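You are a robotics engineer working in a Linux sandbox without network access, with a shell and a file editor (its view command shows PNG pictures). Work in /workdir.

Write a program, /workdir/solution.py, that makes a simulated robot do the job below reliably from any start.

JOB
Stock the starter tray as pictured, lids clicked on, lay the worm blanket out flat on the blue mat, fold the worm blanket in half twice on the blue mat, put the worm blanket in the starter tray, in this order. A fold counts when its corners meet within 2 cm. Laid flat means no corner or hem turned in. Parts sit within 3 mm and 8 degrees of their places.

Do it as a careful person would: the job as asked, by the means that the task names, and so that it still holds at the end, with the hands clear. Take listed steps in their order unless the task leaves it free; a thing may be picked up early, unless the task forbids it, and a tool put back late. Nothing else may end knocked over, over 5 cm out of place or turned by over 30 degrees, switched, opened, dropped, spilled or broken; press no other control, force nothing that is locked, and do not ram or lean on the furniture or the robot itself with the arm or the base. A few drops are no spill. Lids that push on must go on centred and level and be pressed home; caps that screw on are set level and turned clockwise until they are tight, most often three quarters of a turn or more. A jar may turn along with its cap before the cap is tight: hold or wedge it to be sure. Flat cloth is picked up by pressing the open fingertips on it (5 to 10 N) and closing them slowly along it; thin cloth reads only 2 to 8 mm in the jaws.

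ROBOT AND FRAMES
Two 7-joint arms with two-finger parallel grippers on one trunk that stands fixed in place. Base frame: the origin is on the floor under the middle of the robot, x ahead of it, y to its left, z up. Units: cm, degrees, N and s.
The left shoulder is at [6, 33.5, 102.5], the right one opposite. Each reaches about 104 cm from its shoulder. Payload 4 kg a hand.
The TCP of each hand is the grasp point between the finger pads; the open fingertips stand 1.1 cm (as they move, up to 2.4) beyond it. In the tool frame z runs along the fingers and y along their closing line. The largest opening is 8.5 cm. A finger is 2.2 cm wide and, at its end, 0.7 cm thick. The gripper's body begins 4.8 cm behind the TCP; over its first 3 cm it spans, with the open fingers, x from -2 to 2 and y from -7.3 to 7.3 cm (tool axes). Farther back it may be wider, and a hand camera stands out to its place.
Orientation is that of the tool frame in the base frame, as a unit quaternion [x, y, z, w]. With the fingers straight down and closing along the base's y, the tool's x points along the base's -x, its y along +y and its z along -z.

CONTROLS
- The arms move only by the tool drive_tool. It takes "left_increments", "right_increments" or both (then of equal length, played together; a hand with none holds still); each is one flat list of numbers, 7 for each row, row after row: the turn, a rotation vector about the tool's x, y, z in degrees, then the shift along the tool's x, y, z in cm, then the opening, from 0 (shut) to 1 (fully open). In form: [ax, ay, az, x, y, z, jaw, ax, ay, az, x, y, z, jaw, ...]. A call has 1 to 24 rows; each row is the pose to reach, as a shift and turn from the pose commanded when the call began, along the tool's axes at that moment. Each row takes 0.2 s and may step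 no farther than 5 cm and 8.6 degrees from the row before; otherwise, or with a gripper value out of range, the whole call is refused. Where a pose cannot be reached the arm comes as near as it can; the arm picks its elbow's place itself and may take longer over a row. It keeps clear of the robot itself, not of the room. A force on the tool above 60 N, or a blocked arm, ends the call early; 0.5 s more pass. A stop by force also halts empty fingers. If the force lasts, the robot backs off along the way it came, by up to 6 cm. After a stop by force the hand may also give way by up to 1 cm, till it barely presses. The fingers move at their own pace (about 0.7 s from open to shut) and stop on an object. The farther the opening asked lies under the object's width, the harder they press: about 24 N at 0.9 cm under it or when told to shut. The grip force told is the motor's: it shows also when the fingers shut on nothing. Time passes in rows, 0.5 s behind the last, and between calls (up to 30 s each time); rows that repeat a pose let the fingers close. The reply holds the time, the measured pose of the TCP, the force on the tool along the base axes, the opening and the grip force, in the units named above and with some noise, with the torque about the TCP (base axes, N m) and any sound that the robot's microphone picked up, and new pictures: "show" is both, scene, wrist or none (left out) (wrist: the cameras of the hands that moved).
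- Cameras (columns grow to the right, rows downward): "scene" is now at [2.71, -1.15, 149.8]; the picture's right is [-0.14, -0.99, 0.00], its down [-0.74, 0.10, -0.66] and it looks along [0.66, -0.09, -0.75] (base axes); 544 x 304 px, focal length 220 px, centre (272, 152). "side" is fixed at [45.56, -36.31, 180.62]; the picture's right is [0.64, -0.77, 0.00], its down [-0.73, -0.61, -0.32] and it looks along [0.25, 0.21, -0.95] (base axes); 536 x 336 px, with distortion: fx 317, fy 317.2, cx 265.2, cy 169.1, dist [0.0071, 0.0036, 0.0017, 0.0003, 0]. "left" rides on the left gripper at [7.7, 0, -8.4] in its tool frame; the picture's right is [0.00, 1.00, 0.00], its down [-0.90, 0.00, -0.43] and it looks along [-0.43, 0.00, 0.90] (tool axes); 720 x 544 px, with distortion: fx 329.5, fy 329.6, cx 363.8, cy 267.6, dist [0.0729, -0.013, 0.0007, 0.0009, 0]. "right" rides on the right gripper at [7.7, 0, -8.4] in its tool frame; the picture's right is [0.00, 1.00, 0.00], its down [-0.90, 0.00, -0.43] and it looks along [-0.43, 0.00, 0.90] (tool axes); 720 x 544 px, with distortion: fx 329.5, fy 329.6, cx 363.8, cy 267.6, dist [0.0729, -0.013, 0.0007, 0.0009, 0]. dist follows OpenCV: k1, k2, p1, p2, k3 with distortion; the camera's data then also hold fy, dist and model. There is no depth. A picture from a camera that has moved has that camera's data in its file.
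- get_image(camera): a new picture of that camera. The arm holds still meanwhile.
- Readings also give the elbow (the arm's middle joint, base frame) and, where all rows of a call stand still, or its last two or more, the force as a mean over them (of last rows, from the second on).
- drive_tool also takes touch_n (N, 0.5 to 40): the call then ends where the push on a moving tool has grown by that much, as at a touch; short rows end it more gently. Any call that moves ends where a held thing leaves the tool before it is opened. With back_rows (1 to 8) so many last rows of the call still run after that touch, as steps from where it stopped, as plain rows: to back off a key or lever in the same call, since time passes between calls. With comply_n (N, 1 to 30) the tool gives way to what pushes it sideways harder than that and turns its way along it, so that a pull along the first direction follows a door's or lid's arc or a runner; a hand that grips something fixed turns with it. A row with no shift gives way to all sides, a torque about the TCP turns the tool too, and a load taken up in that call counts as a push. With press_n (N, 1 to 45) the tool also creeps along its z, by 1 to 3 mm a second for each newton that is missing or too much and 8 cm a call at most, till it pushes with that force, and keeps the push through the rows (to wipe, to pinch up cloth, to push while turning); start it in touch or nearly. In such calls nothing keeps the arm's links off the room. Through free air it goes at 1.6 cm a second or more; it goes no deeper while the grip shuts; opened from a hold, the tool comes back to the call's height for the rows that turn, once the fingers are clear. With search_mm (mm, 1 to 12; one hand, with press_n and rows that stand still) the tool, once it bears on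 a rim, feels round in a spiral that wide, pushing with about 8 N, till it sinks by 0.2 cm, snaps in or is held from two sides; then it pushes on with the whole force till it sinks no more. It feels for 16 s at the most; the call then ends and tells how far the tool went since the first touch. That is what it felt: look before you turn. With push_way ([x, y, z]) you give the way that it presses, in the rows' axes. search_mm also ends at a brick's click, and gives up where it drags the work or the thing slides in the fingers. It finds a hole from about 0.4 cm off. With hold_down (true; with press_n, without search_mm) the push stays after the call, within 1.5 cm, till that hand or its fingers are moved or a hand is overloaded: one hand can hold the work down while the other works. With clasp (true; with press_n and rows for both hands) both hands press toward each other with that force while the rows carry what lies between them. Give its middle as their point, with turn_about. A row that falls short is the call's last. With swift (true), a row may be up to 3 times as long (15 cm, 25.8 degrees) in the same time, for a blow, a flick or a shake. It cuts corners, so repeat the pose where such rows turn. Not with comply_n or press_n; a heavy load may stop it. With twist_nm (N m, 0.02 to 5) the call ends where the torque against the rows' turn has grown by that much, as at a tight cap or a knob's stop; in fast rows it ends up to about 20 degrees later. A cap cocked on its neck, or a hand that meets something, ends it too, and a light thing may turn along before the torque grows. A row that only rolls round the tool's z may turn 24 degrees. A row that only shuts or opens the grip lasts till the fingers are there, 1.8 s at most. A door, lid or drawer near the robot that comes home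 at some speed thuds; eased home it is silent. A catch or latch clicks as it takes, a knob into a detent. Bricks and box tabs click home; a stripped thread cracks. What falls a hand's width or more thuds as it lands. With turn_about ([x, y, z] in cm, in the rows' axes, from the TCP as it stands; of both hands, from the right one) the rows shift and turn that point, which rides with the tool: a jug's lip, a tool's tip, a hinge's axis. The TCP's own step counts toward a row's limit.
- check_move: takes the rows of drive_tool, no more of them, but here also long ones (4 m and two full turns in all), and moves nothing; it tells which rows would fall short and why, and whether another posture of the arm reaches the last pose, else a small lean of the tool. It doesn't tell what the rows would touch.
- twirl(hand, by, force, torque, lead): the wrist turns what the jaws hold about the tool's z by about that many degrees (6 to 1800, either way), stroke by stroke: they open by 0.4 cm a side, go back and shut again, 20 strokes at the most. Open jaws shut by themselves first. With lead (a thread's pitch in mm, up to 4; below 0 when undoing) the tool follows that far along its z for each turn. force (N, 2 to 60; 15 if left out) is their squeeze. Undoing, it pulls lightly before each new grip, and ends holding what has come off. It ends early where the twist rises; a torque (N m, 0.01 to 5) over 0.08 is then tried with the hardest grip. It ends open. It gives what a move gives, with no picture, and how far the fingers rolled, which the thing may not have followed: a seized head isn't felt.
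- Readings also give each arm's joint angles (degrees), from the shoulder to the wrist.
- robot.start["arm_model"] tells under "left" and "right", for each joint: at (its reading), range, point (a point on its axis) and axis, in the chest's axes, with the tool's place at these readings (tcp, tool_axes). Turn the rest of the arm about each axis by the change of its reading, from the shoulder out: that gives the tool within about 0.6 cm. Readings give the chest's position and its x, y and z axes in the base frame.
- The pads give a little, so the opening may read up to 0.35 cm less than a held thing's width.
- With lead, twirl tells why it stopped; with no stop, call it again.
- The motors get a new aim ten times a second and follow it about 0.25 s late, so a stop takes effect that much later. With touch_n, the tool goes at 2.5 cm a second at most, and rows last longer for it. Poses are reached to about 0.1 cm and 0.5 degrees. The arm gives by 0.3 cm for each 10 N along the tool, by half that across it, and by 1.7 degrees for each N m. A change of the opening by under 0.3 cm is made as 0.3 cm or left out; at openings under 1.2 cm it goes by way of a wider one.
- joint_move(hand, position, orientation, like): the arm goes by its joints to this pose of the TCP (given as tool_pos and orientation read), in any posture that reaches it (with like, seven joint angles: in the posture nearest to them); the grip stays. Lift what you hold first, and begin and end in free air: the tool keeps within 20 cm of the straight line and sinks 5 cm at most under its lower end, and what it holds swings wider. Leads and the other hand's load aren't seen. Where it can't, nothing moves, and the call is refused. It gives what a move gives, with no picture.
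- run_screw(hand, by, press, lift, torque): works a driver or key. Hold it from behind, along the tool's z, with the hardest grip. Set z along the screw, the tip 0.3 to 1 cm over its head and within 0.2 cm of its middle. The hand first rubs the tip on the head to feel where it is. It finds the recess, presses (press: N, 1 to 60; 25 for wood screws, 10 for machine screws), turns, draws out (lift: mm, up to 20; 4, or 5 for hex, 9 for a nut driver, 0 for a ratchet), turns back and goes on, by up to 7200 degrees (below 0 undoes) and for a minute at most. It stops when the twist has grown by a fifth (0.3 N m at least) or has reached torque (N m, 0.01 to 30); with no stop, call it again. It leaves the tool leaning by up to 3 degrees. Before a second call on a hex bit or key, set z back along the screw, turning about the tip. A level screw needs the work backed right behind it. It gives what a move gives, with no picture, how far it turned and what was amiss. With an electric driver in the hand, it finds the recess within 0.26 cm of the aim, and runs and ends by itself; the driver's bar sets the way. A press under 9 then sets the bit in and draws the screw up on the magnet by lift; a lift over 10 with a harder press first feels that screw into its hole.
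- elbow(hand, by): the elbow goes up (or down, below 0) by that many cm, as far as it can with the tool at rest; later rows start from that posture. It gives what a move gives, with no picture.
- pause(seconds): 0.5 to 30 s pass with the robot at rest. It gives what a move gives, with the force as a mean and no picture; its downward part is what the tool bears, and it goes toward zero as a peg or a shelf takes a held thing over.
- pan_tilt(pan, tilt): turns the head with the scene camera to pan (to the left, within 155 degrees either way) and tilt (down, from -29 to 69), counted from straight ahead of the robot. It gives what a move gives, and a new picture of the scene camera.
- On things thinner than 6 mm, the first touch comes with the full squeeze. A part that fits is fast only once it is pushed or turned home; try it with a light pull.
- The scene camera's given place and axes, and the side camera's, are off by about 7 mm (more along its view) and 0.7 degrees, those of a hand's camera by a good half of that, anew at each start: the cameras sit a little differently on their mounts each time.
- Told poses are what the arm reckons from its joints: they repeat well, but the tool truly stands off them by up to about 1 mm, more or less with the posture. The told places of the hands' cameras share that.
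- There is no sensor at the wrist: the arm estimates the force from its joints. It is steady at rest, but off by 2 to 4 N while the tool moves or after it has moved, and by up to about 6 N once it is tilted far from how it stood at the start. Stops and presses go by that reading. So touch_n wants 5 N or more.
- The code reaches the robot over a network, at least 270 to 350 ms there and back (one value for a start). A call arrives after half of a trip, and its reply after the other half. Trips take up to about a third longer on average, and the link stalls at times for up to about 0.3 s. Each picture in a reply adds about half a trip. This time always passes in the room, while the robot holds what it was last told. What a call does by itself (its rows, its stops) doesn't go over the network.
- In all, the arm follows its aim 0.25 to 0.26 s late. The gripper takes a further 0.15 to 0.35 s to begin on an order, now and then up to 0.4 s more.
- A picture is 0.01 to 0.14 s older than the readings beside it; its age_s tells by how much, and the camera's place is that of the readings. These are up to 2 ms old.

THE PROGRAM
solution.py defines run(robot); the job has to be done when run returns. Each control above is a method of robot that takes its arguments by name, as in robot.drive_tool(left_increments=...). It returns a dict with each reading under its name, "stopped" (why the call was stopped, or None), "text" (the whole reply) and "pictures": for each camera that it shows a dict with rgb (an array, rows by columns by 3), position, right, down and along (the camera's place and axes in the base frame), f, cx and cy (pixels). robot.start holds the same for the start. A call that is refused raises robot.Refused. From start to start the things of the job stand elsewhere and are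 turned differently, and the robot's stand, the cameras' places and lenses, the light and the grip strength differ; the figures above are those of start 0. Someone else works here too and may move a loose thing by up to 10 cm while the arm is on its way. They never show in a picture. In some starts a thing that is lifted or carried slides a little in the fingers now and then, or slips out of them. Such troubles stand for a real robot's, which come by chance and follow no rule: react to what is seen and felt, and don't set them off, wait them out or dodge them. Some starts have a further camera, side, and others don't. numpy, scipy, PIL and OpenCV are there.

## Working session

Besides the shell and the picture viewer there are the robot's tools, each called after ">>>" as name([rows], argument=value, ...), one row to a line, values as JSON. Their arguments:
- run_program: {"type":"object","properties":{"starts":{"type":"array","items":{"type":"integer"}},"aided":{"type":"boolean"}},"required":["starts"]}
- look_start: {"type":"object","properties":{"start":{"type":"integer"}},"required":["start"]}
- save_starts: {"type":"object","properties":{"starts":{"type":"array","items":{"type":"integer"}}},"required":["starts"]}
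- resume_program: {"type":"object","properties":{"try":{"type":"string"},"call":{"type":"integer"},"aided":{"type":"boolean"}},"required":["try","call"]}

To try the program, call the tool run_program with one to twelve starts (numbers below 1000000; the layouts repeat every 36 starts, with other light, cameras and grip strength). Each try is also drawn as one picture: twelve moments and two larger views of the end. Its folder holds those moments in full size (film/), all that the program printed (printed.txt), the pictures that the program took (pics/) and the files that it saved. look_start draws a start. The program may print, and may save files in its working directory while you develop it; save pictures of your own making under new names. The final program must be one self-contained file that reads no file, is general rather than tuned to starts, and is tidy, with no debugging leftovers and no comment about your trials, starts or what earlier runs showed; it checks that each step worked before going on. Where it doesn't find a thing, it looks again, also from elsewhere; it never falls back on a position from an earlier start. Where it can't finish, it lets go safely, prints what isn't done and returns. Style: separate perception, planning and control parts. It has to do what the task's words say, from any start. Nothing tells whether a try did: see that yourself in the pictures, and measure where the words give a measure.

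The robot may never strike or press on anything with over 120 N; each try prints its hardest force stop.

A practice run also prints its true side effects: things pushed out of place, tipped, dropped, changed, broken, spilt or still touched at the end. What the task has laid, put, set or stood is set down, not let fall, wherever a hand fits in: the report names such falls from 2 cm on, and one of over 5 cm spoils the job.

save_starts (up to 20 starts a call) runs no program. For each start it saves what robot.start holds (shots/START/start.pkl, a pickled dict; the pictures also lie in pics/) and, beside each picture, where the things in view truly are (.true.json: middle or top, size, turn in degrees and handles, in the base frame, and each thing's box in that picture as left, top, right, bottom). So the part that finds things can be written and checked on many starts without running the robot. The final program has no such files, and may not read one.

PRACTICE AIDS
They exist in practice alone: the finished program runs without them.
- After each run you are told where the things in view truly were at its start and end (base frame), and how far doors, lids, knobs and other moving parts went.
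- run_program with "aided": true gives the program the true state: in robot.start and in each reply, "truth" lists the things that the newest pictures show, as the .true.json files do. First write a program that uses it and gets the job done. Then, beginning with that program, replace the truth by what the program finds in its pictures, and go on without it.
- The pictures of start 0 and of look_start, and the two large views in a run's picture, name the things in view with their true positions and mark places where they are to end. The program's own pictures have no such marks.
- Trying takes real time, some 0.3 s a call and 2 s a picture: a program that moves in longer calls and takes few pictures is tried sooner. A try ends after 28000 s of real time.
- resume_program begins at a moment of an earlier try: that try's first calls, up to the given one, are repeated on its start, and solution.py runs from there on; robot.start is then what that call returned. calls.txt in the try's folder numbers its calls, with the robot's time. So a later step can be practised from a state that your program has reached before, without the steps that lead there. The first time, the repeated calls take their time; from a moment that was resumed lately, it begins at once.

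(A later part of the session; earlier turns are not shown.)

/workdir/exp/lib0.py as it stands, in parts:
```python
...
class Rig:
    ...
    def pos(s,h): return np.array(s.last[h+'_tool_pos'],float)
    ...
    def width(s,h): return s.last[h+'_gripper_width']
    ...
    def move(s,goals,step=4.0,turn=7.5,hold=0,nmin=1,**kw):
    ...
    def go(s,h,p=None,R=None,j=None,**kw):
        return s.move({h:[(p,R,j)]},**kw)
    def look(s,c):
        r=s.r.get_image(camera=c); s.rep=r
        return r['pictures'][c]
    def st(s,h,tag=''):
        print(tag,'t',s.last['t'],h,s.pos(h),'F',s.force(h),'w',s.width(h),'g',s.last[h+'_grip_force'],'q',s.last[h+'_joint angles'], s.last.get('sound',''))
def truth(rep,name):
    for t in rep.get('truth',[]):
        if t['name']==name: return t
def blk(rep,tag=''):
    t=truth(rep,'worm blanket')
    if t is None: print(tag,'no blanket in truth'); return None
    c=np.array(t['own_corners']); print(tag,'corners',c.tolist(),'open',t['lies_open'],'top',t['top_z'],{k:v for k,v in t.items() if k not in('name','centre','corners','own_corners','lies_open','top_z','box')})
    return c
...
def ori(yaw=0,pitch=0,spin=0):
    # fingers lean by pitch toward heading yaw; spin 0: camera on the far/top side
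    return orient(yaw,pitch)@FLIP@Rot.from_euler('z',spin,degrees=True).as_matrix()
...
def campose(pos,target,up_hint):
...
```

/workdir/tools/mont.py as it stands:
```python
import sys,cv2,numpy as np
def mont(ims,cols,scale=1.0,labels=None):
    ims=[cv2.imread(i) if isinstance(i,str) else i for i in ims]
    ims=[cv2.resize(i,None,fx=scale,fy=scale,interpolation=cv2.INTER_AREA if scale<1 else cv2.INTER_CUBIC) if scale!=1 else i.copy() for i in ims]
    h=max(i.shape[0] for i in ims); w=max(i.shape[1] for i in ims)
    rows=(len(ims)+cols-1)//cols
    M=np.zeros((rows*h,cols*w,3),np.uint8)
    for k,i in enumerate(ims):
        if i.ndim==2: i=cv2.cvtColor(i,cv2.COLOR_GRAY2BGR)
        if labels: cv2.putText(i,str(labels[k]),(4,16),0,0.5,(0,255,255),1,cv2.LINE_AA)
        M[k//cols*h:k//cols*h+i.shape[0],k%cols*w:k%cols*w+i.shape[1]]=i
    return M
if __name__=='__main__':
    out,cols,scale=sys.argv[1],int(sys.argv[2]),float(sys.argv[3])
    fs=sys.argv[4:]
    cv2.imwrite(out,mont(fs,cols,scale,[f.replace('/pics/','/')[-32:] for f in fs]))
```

>>> run_program(starts=[0,1,2,3], aided=true)

```text
start 0: the program ran to its end; ended at 26 s after 13 calls; force stops 0; side effects: blanket is still touched; picture: runs/005_start0/film.png
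truly, at the start (base frame, cm): green feed jar middle [62.9, -15.8, 76.7], turned -85.0 degrees; blue grit jar middle [63.0, -23.9, 76.7], turned -110.0 degrees; red lime jar middle [62.4, -34.8, 76.7], turned -53.0 degrees; worm tea bottle middle [55.7, -34.5, 78.2], turned 18.0 degrees; green jar lid middle [56.0, -26.8, 74.7], turned -94.0 degrees; blue jar lid middle [58.3, -41.3, 74.7], turned -87.0 degrees; red jar lid middle [56.0, -19.4, 74.7], turned -64.0 degrees; yellow bottle cap middle [57.1, -13.7, 74.8], turned -80.0 degrees; worm blanket middle [67.0, 6.8, 76.3], its own corners [[65.1, 10.3, 74.3], [60.9, -3.6, 75.1], [66.4, 13.2, 79.0], [67.2, 19.8, 74.3]], 23% lying open; blue mat top [71.5, 9.5, 74.2], turned -90.0 degrees; starter tray top [78.0, -26.3, 74.4], turned -90.0 degrees; red bug viewer middle [57.5, 36.0, 76.0], turned -90.0 degrees; yellow bug viewer middle [57.5, 44.5, 76.0], turned -90.0 degrees; green t-shirt middle [76.2, 41.9, 76.6], its own corners (two of the hem, then the upper outer ends) [[78.0, 41.1, 74.1], [74.6, 47.0, 74.1], [72.4, 50.6, 74.5], [82.8, 34.6, 74.1]], the middle of its top edge [76.2, 53.4, 74.1], 23% lying open; starter tray middle [78.0, -29.5, 75.5], turned -90.0 degrees
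truly, at the end (base frame, cm): green feed jar middle [62.9, -15.8, 76.7], turned -85.0 degrees; blue grit jar middle [63.0, -23.9, 76.7], turned -110.0 degrees; red lime jar middle [62.4, -34.8, 76.7], turned -53.0 degrees; worm tea bottle middle [55.7, -34.5, 78.2], turned 18.0 degrees; green jar lid middle [56.0, -26.8, 74.7], turned -94.0 degrees; blue jar lid middle [58.3, -41.3, 74.7], turned -87.0 degrees; red jar lid middle [56.0, -19.4, 74.7], turned -64.0 degrees; yellow bottle cap middle [57.1, -13.7, 74.8], turned -80.0 degrees; worm blanket middle [67.3, 9.5, 116.2], its own corners [[64.6, 13.6, 108.6], [67.1, 2.4, 106.7], [65.7, 13.8, 119.1], [62.6, 15.7, 108.3]], 13% lying open; blue mat top [71.5, 9.5, 74.2], turned -90.0 degrees; starter tray top [78.0, -26.3, 74.4], turned -90.0 degrees; starter tray middle [78.0, -29.5, 75.5], turned -90.0 degrees
wall 1798128520.0343647
 corners [[65.1, 10.3, 74.3], [60.9, -3.6, 75.1], [66.4, 13.2, 79.0], [67.2, 19.8, 74.3]] open 0.23 top 80.8 {}
 t 2.6 left [ 50.08  22.04 104.03] F [-0.3  0.   0.4] w 8.53 g 0.1 q [-0.7, 22.1, -21.7, 81.7, 8.2, 77.7, 91.2] 
 t 2.6 right [ 49.95 -27.92 103.93] F [ 0.5  0.5 -0.1] w 8.53 g 0.1 q [-29.6, 66.4, -117.2, 83.6, 67.0, 117.3, 175.4] 
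 t 6.0 left [66.97  6.68 89.99] F [0.  0.8 1.5] w 5.12 g 0.1 q [24.2, 41.8, 2.2, 76.1, -2.9, 42.2, 2.6] 
stopped: stopped in row 12 (left hand): the force on the tool changed by as much as was asked; the commanded pose now lies on the row's line, as far along as the tool got
touch t 10.9 left [67.09  6.77 77.23] F [-1.6  0.6  4.7] w 5.12 g 0.7 q [23.6, 52.3, 1.2, 81.8, -3.1, 25.9, 3.4] 
18.40109086036682
pinch t 13.5 left [67.18  6.76 77.56] F [-0.3  0.2  7.4] w 0.61 g 18.0 q [23.8, 52.0, 1.5, 81.9, -3.0, 25.8, 3.1] 
30.02858328819275
lift t 16.0 left [67.01  6.8  94.63] F [-0.8  1.7 -0.3] w 0.36 g 24.0 q [24.2, 39.0, 2.1, 72.4, -2.1, 48.6, 2.0] 
 corners [[63.0, 12.3, 83.1], [65.5, -1.4, 78.3], [66.4, 11.0, 93.2], [61.3, 15.5, 83.9]] open 0.16 top 95.1 {}
45.15444874763489
lift t 19.3 left [ 66.03  10.02 121.98] F [-0.2  2.7  1.7] w 0.36 g 23.9 q [23.9, 12.5, 3.2, 80.4, 0.4, 37.2, -1.3] 
 corners [[64.5, 13.5, 108.5], [67.2, 2.3, 106.7], [65.7, 13.8, 119.1], [62.6, 15.6, 108.3]] open 0.13 top 123.3 {}
58.272067070007324
 t 25.4 right [ 58.11 -10.13 104.43] F [ 2.3 -2.2 -0.9] w 8.53 g 0.0 q [-50.9, 90.8, -91.5, 112.1, 9.1, 7.5, 80.8] 
[ 58.11 -10.09 104.41]
 corners [[64.6, 13.6, 108.6], [67.1, 2.4, 106.7], [65.7, 13.8, 119.1], [62.6, 15.7, 108.3]] open 0.13 top 123.3 {}
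85.13550066947937
wall 1798128608.7660291

start 1: the program ran to its end; ended at 33 s after 13 calls; force stops 0; side effects: blanket is still touched; picture: runs/005_start1/film.png
truly, at the start (base frame, cm): green feed jar middle [56.2, -21.9, 76.7], turned 167.0 degrees; blue grit jar middle [62.6, -31.5, 76.7], turned -56.0 degrees; red lime jar middle [53.0, -36.0, 76.7], turned 114.0 degrees; worm tea bottle middle [59.9, -38.9, 78.2], turned -172.0 degrees; green jar lid middle [54.7, -29.5, 74.7], turned -78.0 degrees; blue jar lid middle [54.6, -45.9, 74.7], turned 143.0 degrees; red jar lid middle [62.3, -16.9, 74.7], turned -1.0 degrees; yellow bottle cap middle [54.4, -16.1, 74.8], turned 33.0 degrees; worm blanket middle [73.8, 14.2, 76.2], its own corners [[71.5, 17.3, 74.3], [68.8, 3.6, 76.8], [74.2, 19.9, 77.4], [75.2, 27.4, 74.3]], 25% lying open; blue mat top [71.5, 9.5, 74.2], turned -90.0 degrees; starter tray top [78.0, -26.3, 74.4], turned -90.0 degrees; starter tray middle [78.0, -29.5, 75.5], turned -90.0 degrees; red bug viewer middle [57.5, 36.0, 76.0], turned -90.0 degrees
truly, at the end (base frame, cm): green feed jar middle [56.2, -21.9, 76.7], turned 167.0 degrees; blue grit jar middle [62.6, -31.5, 76.7], turned -56.0 degrees; red lime jar middle [53.0, -36.0, 76.7], turned 114.0 degrees; worm tea bottle middle [59.9, -38.9, 78.2], turned -172.0 degrees; green jar lid middle [54.7, -29.5, 74.7], turned -78.0 degrees; blue jar lid middle [54.6, -45.9, 74.7], turned 143.0 degrees; red jar lid middle [62.3, -16.9, 74.7], turned -1.0 degrees; yellow bottle cap middle [54.4, -16.1, 74.8], turned 33.0 degrees; worm blanket middle [68.2, 8.8, 116.8], its own corners [[68.2, 7.7, 115.7], [71.1, 3.2, 107.3], [67.7, 12.1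, 118.5], [68.0, 12.3, 105.5]], 11% lying open; blue mat top [71.5, 9.5, 74.2], turned -90.0 degrees; starter tray top [78.0, -26.3, 74.4], turned -90.0 degrees; starter tray middle [78.0, -29.5, 75.5], turned -90.0 degrees
wall 1798128520.0914443
 corners [[71.5, 17.3, 74.3], [68.8, 3.6, 76.8], [74.2, 19.9, 77.4], [75.2, 27.4, 74.3]] open 0.25 top 79.9 {}
 t 5.6 left [ 49.95  21.98 104.03] F [ 1.  -0.3 -0.8] w 8.51 g 0.0 q [25.6, 10.6, 10.9, 97.9, 1.9, 57.4, -16.1] 
 t 5.6 right [ 49.95 -28.02 103.95] F [-2.6 -0.5 -0.1] w 8.51 g 0.0 q [19.3, 8.8, 13.6, 100.2, -0.6, 56.4, -5.8] 
 t 8.8 left [73.89 14.28 90.08] F [-0.2  0.3 -0.9] w 5.15 g 0.0 q [17.9, 46.9, 5.3, 65.7, -5.2, 47.5, 3.9] 
stopped: stopped in row 12 (left hand): the force on the tool changed by as much as was asked; the commanded pose now lies on the row's line, as far along as the tool got
touch t 15.0 left [73.8  14.21 77.06] F [ 0.5  0.7 -0.5] w 5.15 g 0.6 q [17.4, 56.5, 3.9, 72.0, -5.8, 31.6, 4.6] 
24.344831228256226
pinch t 21.0 left [73.87 14.28 77.33] F [1.2 1.3 4.3] w 0.59 g 17.7 q [17.2, 56.3, 3.7, 72.0, -5.8, 31.7, 4.8] 
45.17713928222656
lift t 23.6 left [73.69 14.15 94.69] F [ 0.4  1.5 -1.7] w 0.4 g 38.8 q [17.5, 44.4, 4.6, 61.7, -4.4, 54.0, 3.2] 
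 corners [[72.7, 13.3, 87.7], [75.3, 7.7, 77.8], [73.7, 17.1, 91.3], [70.6, 20.7, 79.7]] open 0.13 top 96.1 {}
58.38519883155823
lift t 27.1 left [ 65.95   9.88 122.02] F [ 0.6 -0.3  0. ] w 0.4 g 39.0 q [25.0, 12.5, 4.1, 80.6, 1.0, 36.9, -2.2] 
 corners [[68.2, 7.7, 115.8], [71.3, 3.7, 107.3], [67.7, 12.1, 118.5], [68.2, 12.6, 105.6]] open 0.11 top 124.5 {}
72.93075323104858
 t 32.0 right [ 58.15 -10.09 104.48] F [-1.4  2.1  0.9] w 8.51 g 0.0 q [-11.0, 43.4, -3.7, 113.6, -101.5, 83.0, 158.3] 
[ 58.11 -10.09 104.41]
 corners [[68.2, 7.7, 115.7], [71.1, 3.3, 107.3], [67.7, 12.1, 118.5], [68.1, 12.3, 105.5]] open 0.11 top 124.5 {}
96.78705167770386
wall 1798128619.961268

start 2: the program ran to its end; ended at 28 s after 13 calls; force stops 0; side effects: blanket is still touched; picture: runs/005_start2/film.png
truly, at the start (base frame, cm): green feed jar middle [62.5, -16.5, 76.7], turned -84.0 degrees; blue grit jar middle [61.1, -29.1, 76.7], turned -111.0 degrees; red lime jar middle [61.3, -35.8, 76.7], turned -116.0 degrees; worm tea bottle middle [60.8, -43.6, 78.2], turned -37.0 degrees; green jar lid middle [54.6, -27.0, 74.7], turned 87.0 degrees; blue jar lid middle [53.8, -37.4, 74.7], turned 82.0 degrees; red jar lid middle [55.7, -20.3, 74.7], turned -159.0 degrees; yellow bottle cap middle [51.6, -10.4, 74.8], turned -30.0 degrees; worm blanket middle [70.2, 10.4, 76.2], its own corners [[70.4, 14.2, 74.3], [62.2, 1.4, 75.8], [74.7, 15.4, 77.3], [77.6, 21.6, 74.3]], 23% lying open; blue mat top [71.5, 9.5, 74.2], turned -90.0 degrees; starter tray top [78.0, -26.3, 74.4], turned -90.0 degrees; red bug viewer middle [57.5, 36.0, 76.0], turned -90.0 degrees; starter tray middle [78.0, -29.5, 75.5], turned -90.0 degrees; yellow bug viewer middle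 [57.5, 44.5, 76.0], turned -90.0 degrees; green t-shirt middle [76.2, 41.9, 76.6], its own corners (two of the hem, then the upper outer ends) [[78.0, 41.1, 74.1], [74.6, 47.0, 74.1], [72.4, 50.6, 74.5], [82.8, 34.6, 74.1]], the middle of its top edge [76.2, 53.4, 74.1], 23% lying open
truly, at the end (base frame, cm): green feed jar middle [62.5, -16.5, 76.7], turned -84.0 degrees; blue grit jar middle [61.1, -29.1, 76.7], turned -111.0 degrees; red lime jar middle [61.3, -35.8, 76.7], turned -116.0 degrees; worm tea bottle middle [60.8, -43.6, 78.2], turned -37.0 degrees; green jar lid middle [54.6, -27.0, 74.7], turned 87.0 degrees; blue jar lid middle [53.8, -37.4, 74.7], turned 82.0 degrees; red jar lid middle [55.7, -20.3, 74.7], turned -159.0 degrees; yellow bottle cap middle [51.6, -10.4, 74.8], turned -30.0 degrees; worm blanket middle [68.4, 8.9, 114.1], its own corners [[61.3, 11.3, 103.4], [66.7, 3.5, 103.6], [69.1, 12.8, 119.0], [71.3, 9.7, 104.6]], 11% lying open; blue mat top [71.5, 9.5, 74.2], turned -90.0 degrees; starter tray top [78.0, -26.3, 74.4], turned -90.0 degrees; starter tray middle [78.0, -29.5, 75.5], turned -90.0 degrees
wall 1798128520.238455
 corners [[70.4, 14.2, 74.3], [62.2, 1.4, 75.8], [74.7, 15.4, 77.3], [77.6, 21.6, 74.3]] open 0.23 top 80.6 {}
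 t 2.6 left [ 50.02  21.93 104.03] F [-0.1  0.7 -0.4] w 8.52 g 0.0 q [-4.7, 23.0, -28.2, 81.5, 11.0, 78.1, 88.5] 
 t 2.6 right [ 49.98 -28.02 103.93] F [ 0.9  1.2 -0.1] w 8.52 g 0.0 q [-29.8, 66.3, -117.0, 83.3, 66.8, 117.2, 175.3] 
 t 6.1 left [70.15 10.38 89.9 ] F [ 1.   0.6 -1.1] w 5.08 g 0.1 q [18.4, 44.1, -1.3, 71.8, 0.7, 44.3, 0.2] 
stopped: stopped in row 12 (left hand): the force on the tool changed by as much as was asked; the commanded pose now lies on the row's line, as far along as the tool got
touch t 11.1 left [70.24 10.41 77.28] F [1.1 0.1 1.3] w 5.08 g 0.0 q [18.5, 54.0, -1.2, 77.6, 1.0, 28.5, 0.2] 
20.818535089492798
pinch t 14.5 left [70.19 10.16 77.56] F [ 0.  -0.6  4. ] w 0.44 g 41.1 q [18.4, 53.8, -1.4, 77.6, 1.0, 28.5, 0.4] 
36.9198956489563
lift t 17.0 left [70.21 10.69 94.73] F [-1.  -0.2 -1.3] w 0.4 g 40.7 q [18.0, 41.3, -1.7, 67.7, 0.9, 51.1, 0.6] 
 corners [[63.4, 14.1, 77.5], [69.6, 6.6, 74.7], [72.2, 13.8, 90.6], [70.4, 15.6, 77.2]] open 0.12 top 94.6 {}
52.378761529922485
lift t 20.4 left [ 65.98   9.96 122.06] F [ 0.3  0.8 -1.2] w 0.4 g 41.1 q [20.1, 12.6, -1.9, 80.4, 3.0, 37.0, -3.3] 
 corners [[61.3, 11.4, 103.4], [66.7, 3.5, 103.7], [69.1, 12.8, 119.1], [71.2, 9.6, 104.7]] open 0.12 top 123.5 {}
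63.23851490020752
 t 26.6 right [ 58.13 -10.03 104.46] F [2.1 4.8 2.8] w 8.52 g 0.1 q [-50.8, 91.0, -91.5, 111.9, 8.0, 7.5, 82.2] 
[ 58.11 -10.09 104.41]
 corners [[61.3, 11.4, 103.4], [66.7, 3.6, 103.6], [69.1, 12.8, 119.0], [71.3, 9.7, 104.6]] open 0.11 top 123.4 {}
88.19086408615112
wall 1798128611.4024146

start 3: the program ran to its end; ended at 33 s after 13 calls; force stops 0; side effects: blanket is still touched; picture: runs/005_start3/film.png
truly, at the start (base frame, cm): green feed jar middle [63.0, -21.7, 76.7], turned -83.0 degrees; blue grit jar middle [62.4, -29.8, 76.7], turned -148.0 degrees; red lime jar middle [61.0, -38.6, 76.7], turned -44.0 degrees; worm tea bottle middle [59.6, -46.3, 78.2], turned -117.0 degrees; green jar lid middle [55.5, -30.8, 74.7], turned -100.0 degrees; blue jar lid middle [54.8, -37.8, 74.7], turned -176.0 degrees; red jar lid middle [55.0, -17.9, 74.7], turned -80.0 degrees; yellow bottle cap middle [52.2, -12.2, 74.8], turned 44.0 degrees; worm blanket middle [70.3, 7.3, 76.4], its own corners [[70.7, 11.7, 74.4], [61.2, -0.3, 74.5], [76.3, 12.4, 77.2], [79.4, 17.7, 74.3]], 23% lying open; blue mat top [71.5, 9.5, 74.2], turned -90.0 degrees; starter tray top [78.0, -26.3, 74.4], turned -90.0 degrees; red bug viewer middle [57.5, 36.0, 76.0], turned -90.0 degrees
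truly, at the end (base frame, cm): green feed jar middle [63.0, -21.7, 76.7], turned -83.0 degrees; blue grit jar middle [62.4, -29.8, 76.7], turned -148.0 degrees; red lime jar middle [61.0, -38.6, 76.7], turned -44.0 degrees; worm tea bottle middle [59.6, -46.3, 78.2], turned -117.0 degrees; green jar lid middle [55.5, -30.8, 74.7], turned -100.0 degrees; blue jar lid middle [54.8, -37.8, 74.7], turned -176.0 degrees; red jar lid middle [55.0, -17.9, 74.7], turned -80.0 degrees; yellow bottle cap middle [52.2, -12.2, 74.8], turned 44.0 degrees; worm blanket middle [68.3, 8.5, 114.4], its own corners [[65.2, 14.5, 104.2], [68.0, 1.9, 105.4], [71.6, 13.0, 118.8], [72.4, 11.1, 105.3]], 12% lying open; blue mat top [71.5, 9.5, 74.2], turned -90.0 degrees; starter tray top [78.0, -26.3, 74.4], turned -90.0 degrees; starter tray middle [78.0, -29.5, 75.5], turned -90.0 degrees
wall 1798128517.642656
 corners [[70.7, 11.7, 74.4], [61.2, -0.3, 74.5], [76.3, 12.4, 77.2], [79.4, 17.7, 74.3]] open 0.23 top 80.8 {}
 t 2.6 left [ 49.97  22.08 103.91] F [-1.5 -2.  -0.2] w 8.52 g 0.1 q [4.9, 21.2, -12.9, 82.0, 4.6, 77.4, 94.4] 
 t 2.6 right [ 49.94 -27.93 103.93] F [-1.2  0.1  0.1] w 8.52 g 0.1 q [-29.5, 66.4, -117.3, 83.6, 67.1, 117.4, 175.3] 
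 t 6.8 left [70.36  7.26 90.09] F [ 1.1 -1.7 -1.8] w 5.12 g 0.1 q [25.9, 45.4, 8.8, 68.9, -9.5, 46.2, 6.9] 
stopped: stopped in row 13 (left hand): the force on the tool changed by as much as was asked; the commanded pose now lies on the row's line, as far along as the tool got
touch t 13.0 left [70.44  7.31 77.1 ] F [ 0.4 -1.4  1.4] w 5.17 g 0.4 q [24.7, 55.4, 6.3, 74.7, -10.5, 30.3, 8.5] 
25.983008861541748
pinch t 19.2 left [70.45  7.3  77.33] F [ 0.6 -2.1  2.8] w 0.59 g 12.4 q [24.9, 55.0, 6.4, 75.4, -10.5, 29.5, 8.3] 
52.98858165740967
lift t 21.8 left [70.29  7.35 94.73] F [ 0.4 -1.4 -1.5] w 0.41 g 36.1 q [25.7, 42.8, 8.4, 65.0, -7.8, 52.5, 5.5] 
 corners [[65.7, 14.0, 78.8], [66.7, -0.1, 77.5], [74.8, 10.7, 89.8], [73.3, 13.1, 78.0]] open 0.14 top 94.9 {}
65.42382407188416
lift t 25.3 left [ 66.02   9.95 121.95] F [-0.1 -0.8 -2.6] w 0.41 g 35.6 q [28.9, 12.6, 9.7, 80.6, -3.1, 37.2, 1.3] 
 corners [[65.2, 14.4, 104.2], [68.0, 1.8, 105.4], [71.6, 13.0, 118.8], [72.3, 10.9, 105.3]] open 0.12 top 123.7 {}
77.84647345542908
 t 31.7 right [ 58.14 -10.09 104.45] F [-1.   2.5 -9.3] w 8.52 g 0.2 q [-50.9, 91.2, -91.7, 111.9, 9.3, 7.7, 80.9] 
[ 58.11 -10.09 104.41]
 corners [[65.2, 14.5, 104.2], [68.0, 1.9, 105.4], [71.6, 13.0, 118.8], [72.5, 11.1, 105.3]] open 0.12 top 123.6 {}
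104.66498017311096
wall 1798128625.4315572
```

```bash
cd /workdir; ls runs/005_start0/pics/*png; python3 tools/mont.py v/a.png 4 0.65 $(for s in 0 1 2 3; do ls runs/005_start$s/pics/*.png | tail -n +5 | sed -n '1p;3,5p'; done)
```

```text
runs/005_start0/pics/000_left.png
runs/005_start0/pics/000_right.png
runs/005_start0/pics/000_scene.png
runs/005_start0/pics/000_side.png
runs/005_start0/pics/004_left.png
runs/005_start0/pics/009_left.png
runs/005_start0/pics/013_scene.png
runs/005_start0/pics/016_right.png
runs/005_start0/pics/017_left.png
```

View /workdir/v/a.png

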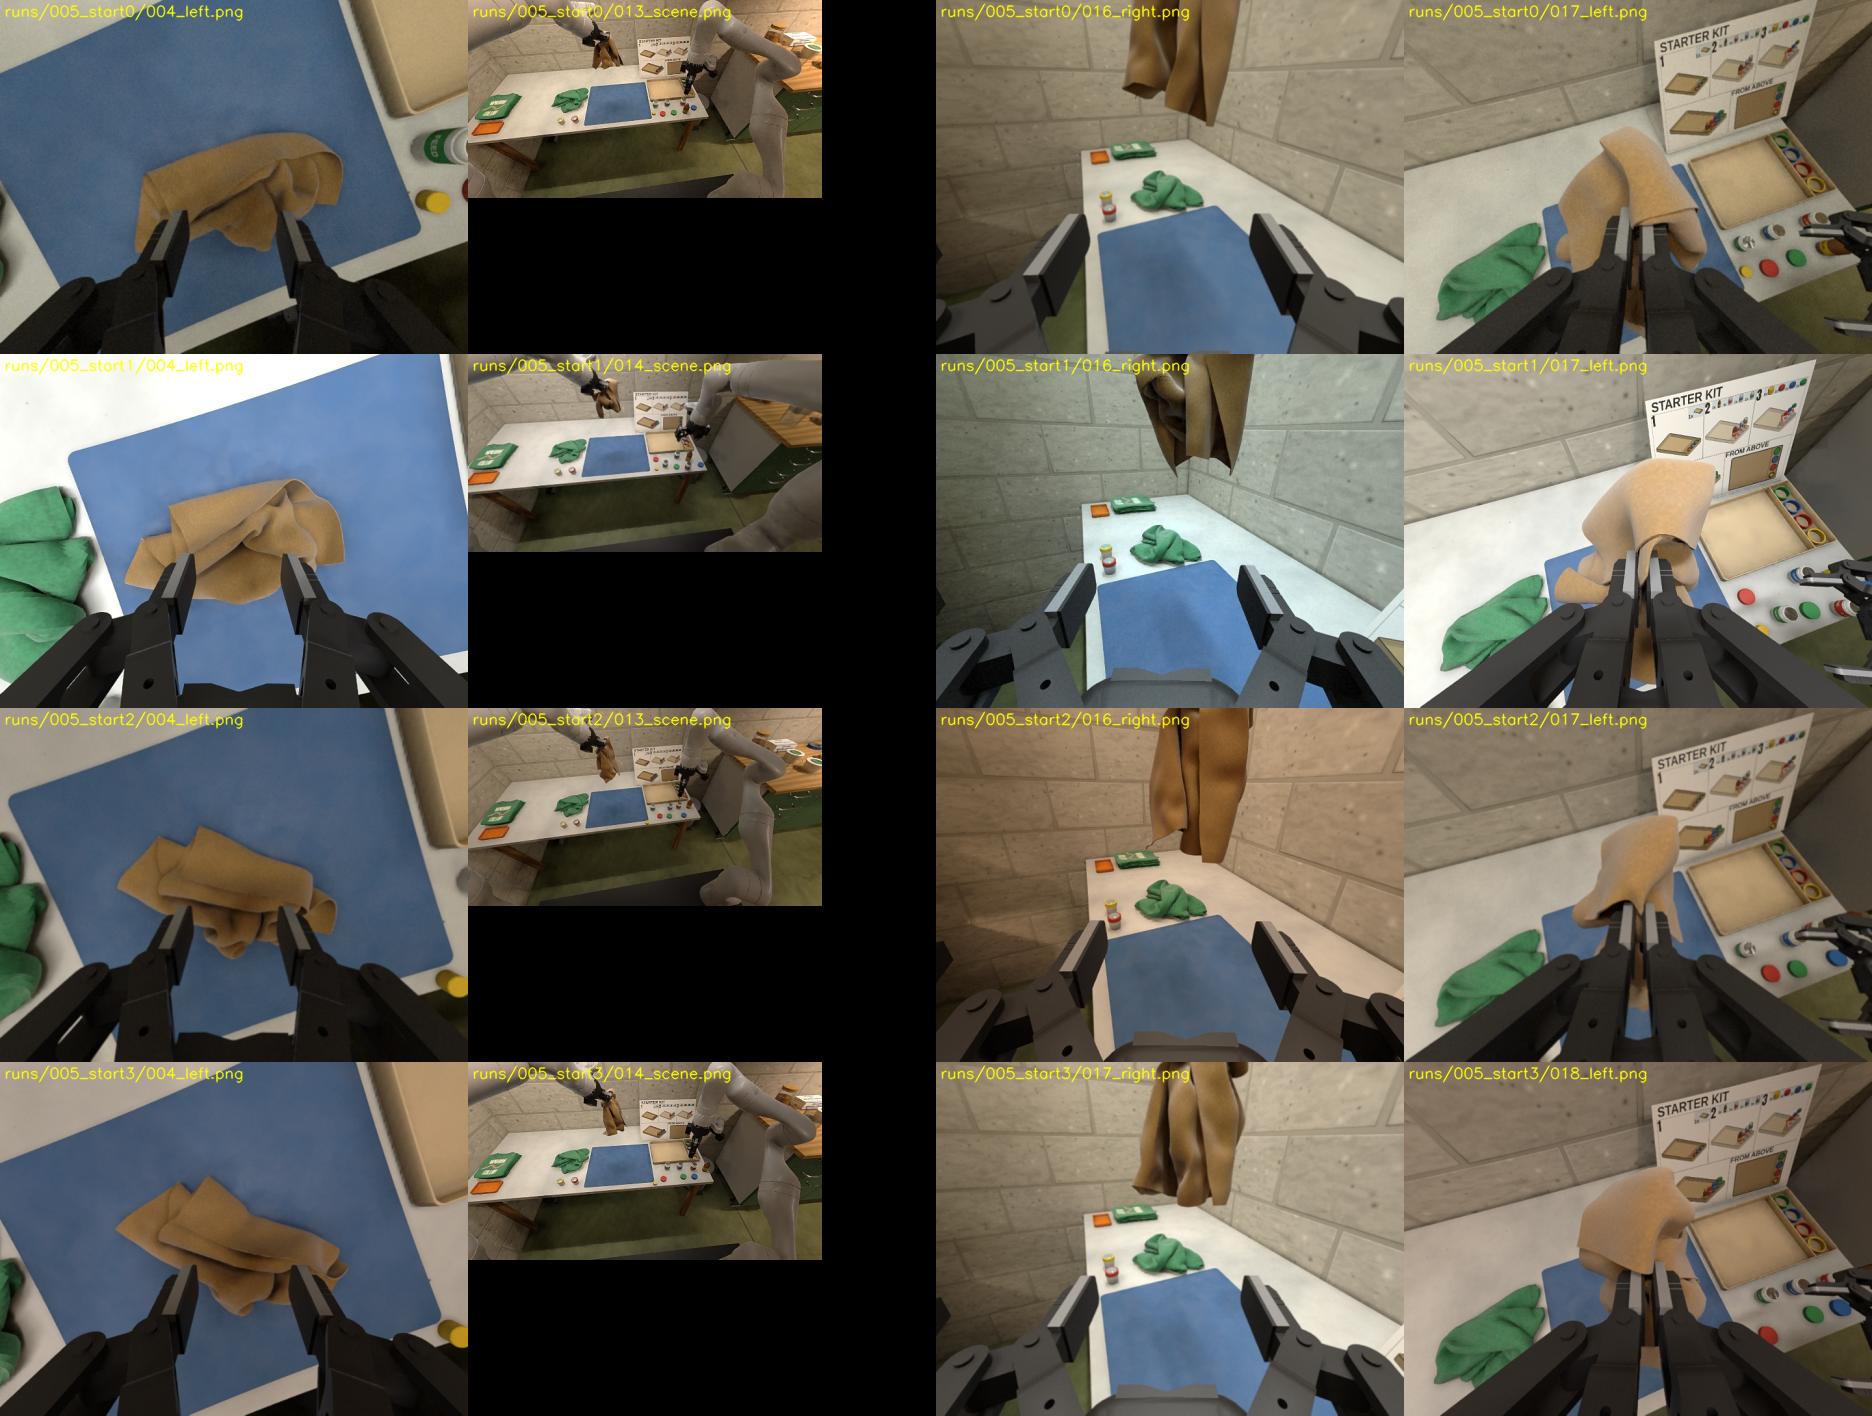

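```bash
cd /workdir; cat >> exp/lib0.py <<'E'
import builtins
_L=open('log.txt','w')
def print(*a):
    builtins.print(*a,file=_L,flush=True)
def which(robot):
    K={0:52.85,1:44.82,2:51.49,3:43.72,4:43.27,5:53.64,6:44.62,7:50.53,8:53.75,9:45.02,10:43.84,11:52.65}
    return min(K,key=lambda k:abs(K[k]-robot.start['left_tool_pos'][0]))
def home(g):
    for h,p in (('left',[50,22,104]),('right',[50,-28,104])):
        g.last=g.r.joint_move(hand=h,position=p,orientation=[float(x) for x in Rot.from_matrix(ori(0,15)).as_quat()],like=[15,15,0,95,0,55,-15] if h=='left' else [5,15,0,95,0,55,5])
        g.st(h,'home')
def pinch(g,h,p,R,jaw,z=74.2,force=7):
    ax=R[:,2]; p=np.array([p[0],p[1],z])
    ext=1.1+1.3*(1-jaw**2)
    at=lambda up:p-ax*ext+np.array([0,0,up])
    g.move({h:[(at(9),R,jaw),(at(1.5),R,jaw)]}); g.st(h,'over')
    g.go(h,at(-1),step=0.4,touch_n=6); g.st(h,'touch')
    g.go(h,None,None,0,nmin=5,hold=0,press_n=force); g.st(h,'pinch')
    g.go(h,g.pos(h)+[0,0,0.25],None,0,hold=3); g.st(h,'eased')
E
cat > exp/e4.py <<'E'
def run(robot):
    g=Rig(robot); t0=time.time(); k=which(robot)
    c=blk(robot.start); T=truth(robot.start,'worm blanket')
    home(g)
    b=np.array(T['centre'])[:2]-c[3][:2]; b/=np.linalg.norm(b); a=np.degrees(np.arctan2(b[1],b[0]))
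    d,jaw,yaw,pitch={0:(3,0.7,a,0),1:(2,0.7,a+90,10),2:(2,0.6,a+90,20),3:(3,0.85,a+90,25),4:(2.5,0.6,a+45,15),5:(1.2,0.6,a+90,20)}[k]
    print(k,'bisector',a)
    R=ori(yaw,pitch); p=c[3][:2]+b*d
    g.go('left',[p[0],p[1],90],R,jaw); g.look('left')
    pinch(g,'left',p,R,jaw); blk(g.last); print(time.time()-t0)
    g.look('left')
    g.go('left',[p[0],p[1],85],step=2); g.st('left','lift'); blk(g.last); print(time.time()-t0)
    g.look('left')
    if g.width('left')<0.1: return
    g.go('left',[66,10,124],ori(-20,45),step=3,hold=3); g.st('left','lift'); blk(g.last); print(time.time()-t0)
    g.look('scene')
    P,R=campose([45,-18,112],[66,10,100],[0,0,1])
    g.go('right',P,R); g.st('right'); print(P)
    g.look('right'); blk(g.rep); print(time.time()-t0)
    g.look('left')
E
cat exp/lib0.py exp/e4.py > solution.py
```

```text
(no output)
```

>>> run_program(starts=[0,1,2,3,4,5], aided=true)

```text
start 0: the program ran to its end; ended at 47 s after 16 calls; force stops 0; side effects: blanket is still touched; picture: runs/006_start0/film.png
truly, at the start (base frame, cm): green feed jar middle [62.9, -15.8, 76.7], turned -85.0 degrees; blue grit jar middle [63.0, -23.9, 76.7], turned -110.0 degrees; red lime jar middle [62.4, -34.8, 76.7], turned -53.0 degrees; worm tea bottle middle [55.7, -34.5, 78.2], turned 18.0 degrees; green jar lid middle [56.0, -26.8, 74.7], turned -94.0 degrees; blue jar lid middle [58.3, -41.3, 74.7], turned -87.0 degrees; red jar lid middle [56.0, -19.4, 74.7], turned -64.0 degrees; yellow bottle cap middle [57.1, -13.7, 74.8], turned -80.0 degrees; worm blanket middle [67.0, 6.8, 76.3], its own corners [[65.1, 10.3, 74.3], [60.9, -3.6, 75.1], [66.4, 13.2, 79.0], [67.2, 19.8, 74.3]], 23% lying open; blue mat top [71.5, 9.5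, 74.2], turned -90.0 degrees; starter tray top [78.0, -26.3, 74.4], turned -90.0 degrees; red bug viewer middle [57.5, 36.0, 76.0], turned -90.0 degrees; yellow bug viewer middle [57.5, 44.5, 76.0], turned -90.0 degrees; green t-shirt middle [76.2, 41.9, 76.6], its own corners (two of the hem, then the upper outer ends) [[78.0, 41.1, 74.1], [74.6, 47.0, 74.1], [72.4, 50.6, 74.5], [82.8, 34.6, 74.1]], the middle of its top edge [76.2, 53.4, 74.1], 23% lying open; starter tray middle [78.0, -29.5, 75.5], turned -90.0 degrees
truly, at the end (base frame, cm): green feed jar middle [62.9, -15.8, 76.7], turned -85.0 degrees; blue grit jar middle [63.0, -23.9, 76.7], turned -110.0 degrees; red lime jar middle [62.4, -34.8, 76.7], turned -53.0 degrees; worm tea bottle middle [55.7, -34.5, 78.2], turned 18.0 degrees; green jar lid middle [56.0, -26.8, 74.7], turned -94.0 degrees; blue jar lid middle [58.3, -41.3, 74.7], turned -87.0 degrees; red jar lid middle [56.0, -19.4, 74.7], turned -64.0 degrees; yellow bottle cap middle [57.1, -13.7, 74.8], turned -80.0 degrees; worm blanket middle [69.3, 9.2, 108.5], its own corners [[67.4, 8.6, 105.1], [74.2, 11.9, 89.6], [63.9, 6.4, 95.2], [65.2, 9.6, 121.1]], 14% lying open; blue mat top [71.5, 9.5, 74.2], turned -90.0 degrees; starter tray top [78.0, -26.3, 74.4], turned -90.0 degrees

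start 1: the program ran to its end; ended at 49 s after 16 calls; force stops 0; side effects: blanket is still touched; picture: runs/006_start1/film.png
truly, at the start (base frame, cm): green feed jar middle [56.2, -21.9, 76.7], turned 167.0 degrees; blue grit jar middle [62.6, -31.5, 76.7], turned -56.0 degrees; red lime jar middle [53.0, -36.0, 76.7], turned 114.0 degrees; worm tea bottle middle [59.9, -38.9, 78.2], turned -172.0 degrees; green jar lid middle [54.7, -29.5, 74.7], turned -78.0 degrees; blue jar lid middle [54.6, -45.9, 74.7], turned 143.0 degrees; red jar lid middle [62.3, -16.9, 74.7], turned -1.0 degrees; yellow bottle cap middle [54.4, -16.1, 74.8], turned 33.0 degrees; worm blanket middle [73.8, 14.2, 76.2], its own corners [[71.5, 17.3, 74.3], [68.8, 3.6, 76.8], [74.2, 19.9, 77.4], [75.2, 27.4, 74.3]], 25% lying open; blue mat top [71.5, 9.5, 74.2], turned -90.0 degrees; starter tray top [78.0, -26.3, 74.4], turned -90.0 degrees; starter tray middle [78.0, -29.5, 75.5], turned -90.0 degrees; red bug viewer middle [57.5, 36.0, 76.0], turned -90.0 degrees
truly, at the end (base frame, cm): green feed jar middle [56.2, -21.9, 76.7], turned 167.0 degrees; blue grit jar middle [62.6, -31.5, 76.7], turned -56.0 degrees; red lime jar middle [53.0, -36.0, 76.7], turned 114.0 degrees; worm tea bottle middle [59.9, -38.9, 78.2], turned -172.0 degrees; green jar lid middle [54.7, -29.5, 74.7], turned -78.0 degrees; blue jar lid middle [54.6, -45.9, 74.7], turned 143.0 degrees; red jar lid middle [62.3, -16.9, 74.7], turned -1.0 degrees; yellow bottle cap middle [54.4, -16.1, 74.8], turned 33.0 degrees; worm blanket middle [67.3, 9.2, 107.1], its own corners [[63.1, 16.7, 99.9], [68.4, 7.5, 87.8], [66.9, 5.0, 101.2], [67.1, 9.7, 121.5]], 12% lying open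; blue mat top [71.5, 9.5, 74.2], turned -90.0 degrees; starter tray top [78.0, -26.3, 74.4], turned -90.0 degrees

start 2: the program ran to its end; ended at 47 s after 16 calls; force stops 0; side effects: blanket is still touched; picture: runs/006_start2/film.png
truly, at the start (base frame, cm): green feed jar middle [62.5, -16.5, 76.7], turned -84.0 degrees; blue grit jar middle [61.1, -29.1, 76.7], turned -111.0 degrees; red lime jar middle [61.3, -35.8, 76.7], turned -116.0 degrees; worm tea bottle middle [60.8, -43.6, 78.2], turned -37.0 degrees; green jar lid middle [54.6, -27.0, 74.7], turned 87.0 degrees; blue jar lid middle [53.8, -37.4, 74.7], turned 82.0 degrees; red jar lid middle [55.7, -20.3, 74.7], turned -159.0 degrees; yellow bottle cap middle [51.6, -10.4, 74.8], turned -30.0 degrees; worm blanket middle [70.2, 10.4, 76.2], its own corners [[70.4, 14.2, 74.3], [62.2, 1.4, 75.8], [74.7, 15.4, 77.3], [77.6, 21.6, 74.3]], 23% lying open; blue mat top [71.5, 9.5, 74.2], turned -90.0 degrees; starter tray top [78.0, -26.3, 74.4], turned -90.0 degrees; red bug viewer middle [57.5, 36.0, 76.0], turned -90.0 degrees; starter tray middle [78.0, -29.5, 75.5], turned -90.0 degrees; yellow bug viewer middle [57.5, 44.5, 76.0], turned -90.0 degrees; green t-shirt middle [76.2, 41.9, 76.6], its own corners (two of the hem, then the upper outer ends) [[78.0, 41.1, 74.1], [74.6, 47.0, 74.1], [72.4, 50.6, 74.5], [82.8, 34.6, 74.1]], the middle of its top edge [76.2, 53.4, 74.1], 23% lying open
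truly, at the end (base frame, cm): green feed jar middle [62.5, -16.5, 76.7], turned -84.0 degrees; blue grit jar middle [61.1, -29.1, 76.7], turned -111.0 degrees; red lime jar middle [61.3, -35.8, 76.7], turned -116.0 degrees; worm tea bottle middle [60.8, -43.6, 78.2], turned -37.0 degrees; green jar lid middle [54.6, -27.0, 74.7], turned 87.0 degrees; blue jar lid middle [53.8, -37.4, 74.7], turned 82.0 degrees; red jar lid middle [55.7, -20.3, 74.7], turned -159.0 degrees; yellow bottle cap middle [51.6, -10.4, 74.8], turned -30.0 degrees; worm blanket middle [68.7, 9.1, 104.8], its own corners [[61.8, 12.8, 98.9], [71.8, 3.9, 85.3], [64.6, 13.9, 96.3], [67.4, 9.5, 121.5]], 14% lying open; blue mat top [71.5, 9.5, 74.2], turned -90.0 degrees; starter tray top [78.0, -26.3, 74.4], turned -90.0 degrees

start 3: the program ran to its end; ended at 50 s after 16 calls; force stops 0; side effects: blanket is still touched; picture: runs/006_start3/film.png
truly, at the start (base frame, cm): green feed jar middle [63.0, -21.7, 76.7], turned -83.0 degrees; blue grit jar middle [62.4, -29.8, 76.7], turned -148.0 degrees; red lime jar middle [61.0, -38.6, 76.7], turned -44.0 degrees; worm tea bottle middle [59.6, -46.3, 78.2], turned -117.0 degrees; green jar lid middle [55.5, -30.8, 74.7], turned -100.0 degrees; blue jar lid middle [54.8, -37.8, 74.7], turned -176.0 degrees; red jar lid middle [55.0, -17.9, 74.7], turned -80.0 degrees; yellow bottle cap middle [52.2, -12.2, 74.8], turned 44.0 degrees; worm blanket middle [70.3, 7.3, 76.4], its own corners [[70.7, 11.7, 74.4], [61.2, -0.3, 74.5], [76.3, 12.4, 77.2], [79.4, 17.7, 74.3]], 23% lying open; blue mat top [71.5, 9.5, 74.2], turned -90.0 degrees; starter tray top [78.0, -26.3, 74.4], turned -90.0 degrees; red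 bug viewer middle [57.5, 36.0, 76.0], turned -90.0 degrees
truly, at the end (base frame, cm): green feed jar middle [63.0, -21.7, 76.7], turned -83.0 degrees; blue grit jar middle [62.4, -29.8, 76.7], turned -148.0 degrees; red lime jar middle [61.0, -38.6, 76.7], turned -44.0 degrees; worm tea bottle middle [59.6, -46.3, 78.2], turned -117.0 degrees; green jar lid middle [55.5, -30.8, 74.7], turned -100.0 degrees; blue jar lid middle [54.8, -37.8, 74.7], turned -176.0 degrees; red jar lid middle [55.0, -17.9, 74.7], turned -80.0 degrees; yellow bottle cap middle [52.2, -12.2, 74.8], turned 44.0 degrees; worm blanket middle [67.4, 8.6, 109.3], its own corners [[63.5, 14.7, 100.2], [69.9, 7.4, 92.0], [69.1, 2.9, 111.6], [66.2, 12.7, 123.0]], 11% lying open; blue mat top [71.5, 9.5, 74.2], turned -90.0 degrees; starter tray top [78.0, -26.3, 74.4], turned -90.0 degrees

start 4: the program ran to its end; ended at 49 s after 16 calls; force stops 0; side effects: blanket is still touched; picture: runs/006_start4/film.png
truly, at the start (base frame, cm): green feed jar middle [57.4, -19.1, 76.7], turned 126.0 degrees; blue grit jar middle [62.6, -27.2, 76.7], turned -95.0 degrees; red lime jar middle [63.6, -33.0, 76.7], turned -85.0 degrees; worm tea bottle middle [60.3, -38.9, 78.2], turned -88.0 degrees; green jar lid middle [55.0, -26.6, 74.7], turned -89.0 degrees; blue jar lid middle [53.9, -37.4, 74.7], turned -128.0 degrees; red jar lid middle [61.7, -1.0, 74.9], turned -102.0 degrees; yellow bottle cap middle [56.3, -43.7, 74.8], turned 88.0 degrees; worm blanket middle [72.6, 7.7, 76.2], its own corners [[70.7, 10.3, 74.4], [70.2, -5.5, 74.9], [70.4, 14.7, 78.8], [73.8, 18.9, 75.0]], 22% lying open; blue mat top [71.5, 9.5, 74.2], turned -90.0 degrees; starter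 tray top [78.0, -26.3, 74.4], turned -90.0 degrees; starter tray middle [78.0, -29.5, 75.5], turned -90.0 degrees; red bug viewer middle [57.5, 36.0, 76.0], turned -90.0 degrees
truly, at the end (base frame, cm): green feed jar middle [57.4, -19.1, 76.7], turned 126.0 degrees; blue grit jar middle [62.6, -27.2, 76.7], turned -95.0 degrees; red lime jar middle [63.6, -33.0, 76.7], turned -85.0 degrees; worm tea bottle middle [60.3, -38.9, 78.2], turned -88.0 degrees; green jar lid middle [55.0, -26.6, 74.7], turned -89.0 degrees; blue jar lid middle [53.9, -37.4, 74.7], turned -128.0 degrees; red jar lid middle [61.7, -1.0, 74.9], turned -102.0 degrees; yellow bottle cap middle [56.3, -43.7, 74.8], turned 88.0 degrees; worm blanket middle [69.6, 8.5, 111.5], its own corners [[64.7, 7.0, 97.2], [70.2, 4.7, 98.8], [67.3, 8.5, 120.7], [64.6, 13.8, 119.3]], 11% lying open; blue mat top [71.5, 9.5, 74.2], turned -90.0 degrees; starter tray top [78.0, -26.3, 74.4], turned -90.0 degrees

start 5: the program ran to its end; ended at 52 s after 16 calls; force stops 0; side effects: blanket is still touched; picture: runs/006_start5/film.png
truly, at the start (base frame, cm): green feed jar middle [63.0, -18.2, 76.7], turned -120.0 degrees; blue grit jar middle [63.9, -26.7, 76.7], turned -91.0 degrees; red lime jar middle [59.2, -34.1, 76.7], turned -101.0 degrees; worm tea bottle middle [62.4, -42.0, 78.2], turned 149.0 degrees; green jar lid middle [54.8, -27.6, 74.7], turned 39.0 degrees; blue jar lid middle [54.6, -42.8, 74.7], turned -114.0 degrees; red jar lid middle [55.1, -20.7, 74.7], turned -87.0 degrees; yellow bottle cap middle [51.9, -8.2, 74.8], turned 26.0 degrees; worm blanket middle [75.8, 4.3, 76.2], its own corners [[76.3, 8.3, 74.3], [65.9, -3.1, 74.5],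 [74.9, 6.1, 79.2], [85.8, 14.8, 74.3]], 23% lying open; blue mat top [71.5, 9.5, 74.2], turned -90.0 degrees; starter tray top [78.0, -26.3, 74.4], turned -90.0 degrees; starter tray middle [78.0, -29.5, 75.5], turned -90.0 degrees; red bug viewer middle [57.5, 36.0, 76.0], turned -90.0 degrees; yellow bug viewer middle [57.5, 44.5, 76.0], turned -90.0 degrees
truly, at the end (base frame, cm): green feed jar middle [63.0, -18.2, 76.7], turned -120.0 degrees; blue grit jar middle [63.9, -26.7, 76.7], turned -91.0 degrees; red lime jar middle [59.2, -34.1, 76.7], turned -101.0 degrees; worm tea bottle middle [62.4, -42.0, 78.2], turned 149.0 degrees; green jar lid middle [54.8, -27.6, 74.7], turned 39.0 degrees; blue jar lid middle [54.6, -42.8, 74.7], turned -114.0 degrees; red jar lid middle [55.1, -20.7, 74.7], turned -87.0 degrees; yellow bottle cap middle [51.9, -8.2, 74.8], turned 26.0 degrees; worm blanket middle [68.1, 8.8, 103.7], its own corners [[63.8, 15.4, 99.1], [67.7, 6.1, 83.4], [70.5, 13.5, 94.6], [67.8, 9.7, 121.8]], 12% lying open; blue mat top [71.5, 9.5, 74.2], turned -90.0 degrees; starter tray top [78.0, -26.3, 74.4], turned -90.0 degrees
```

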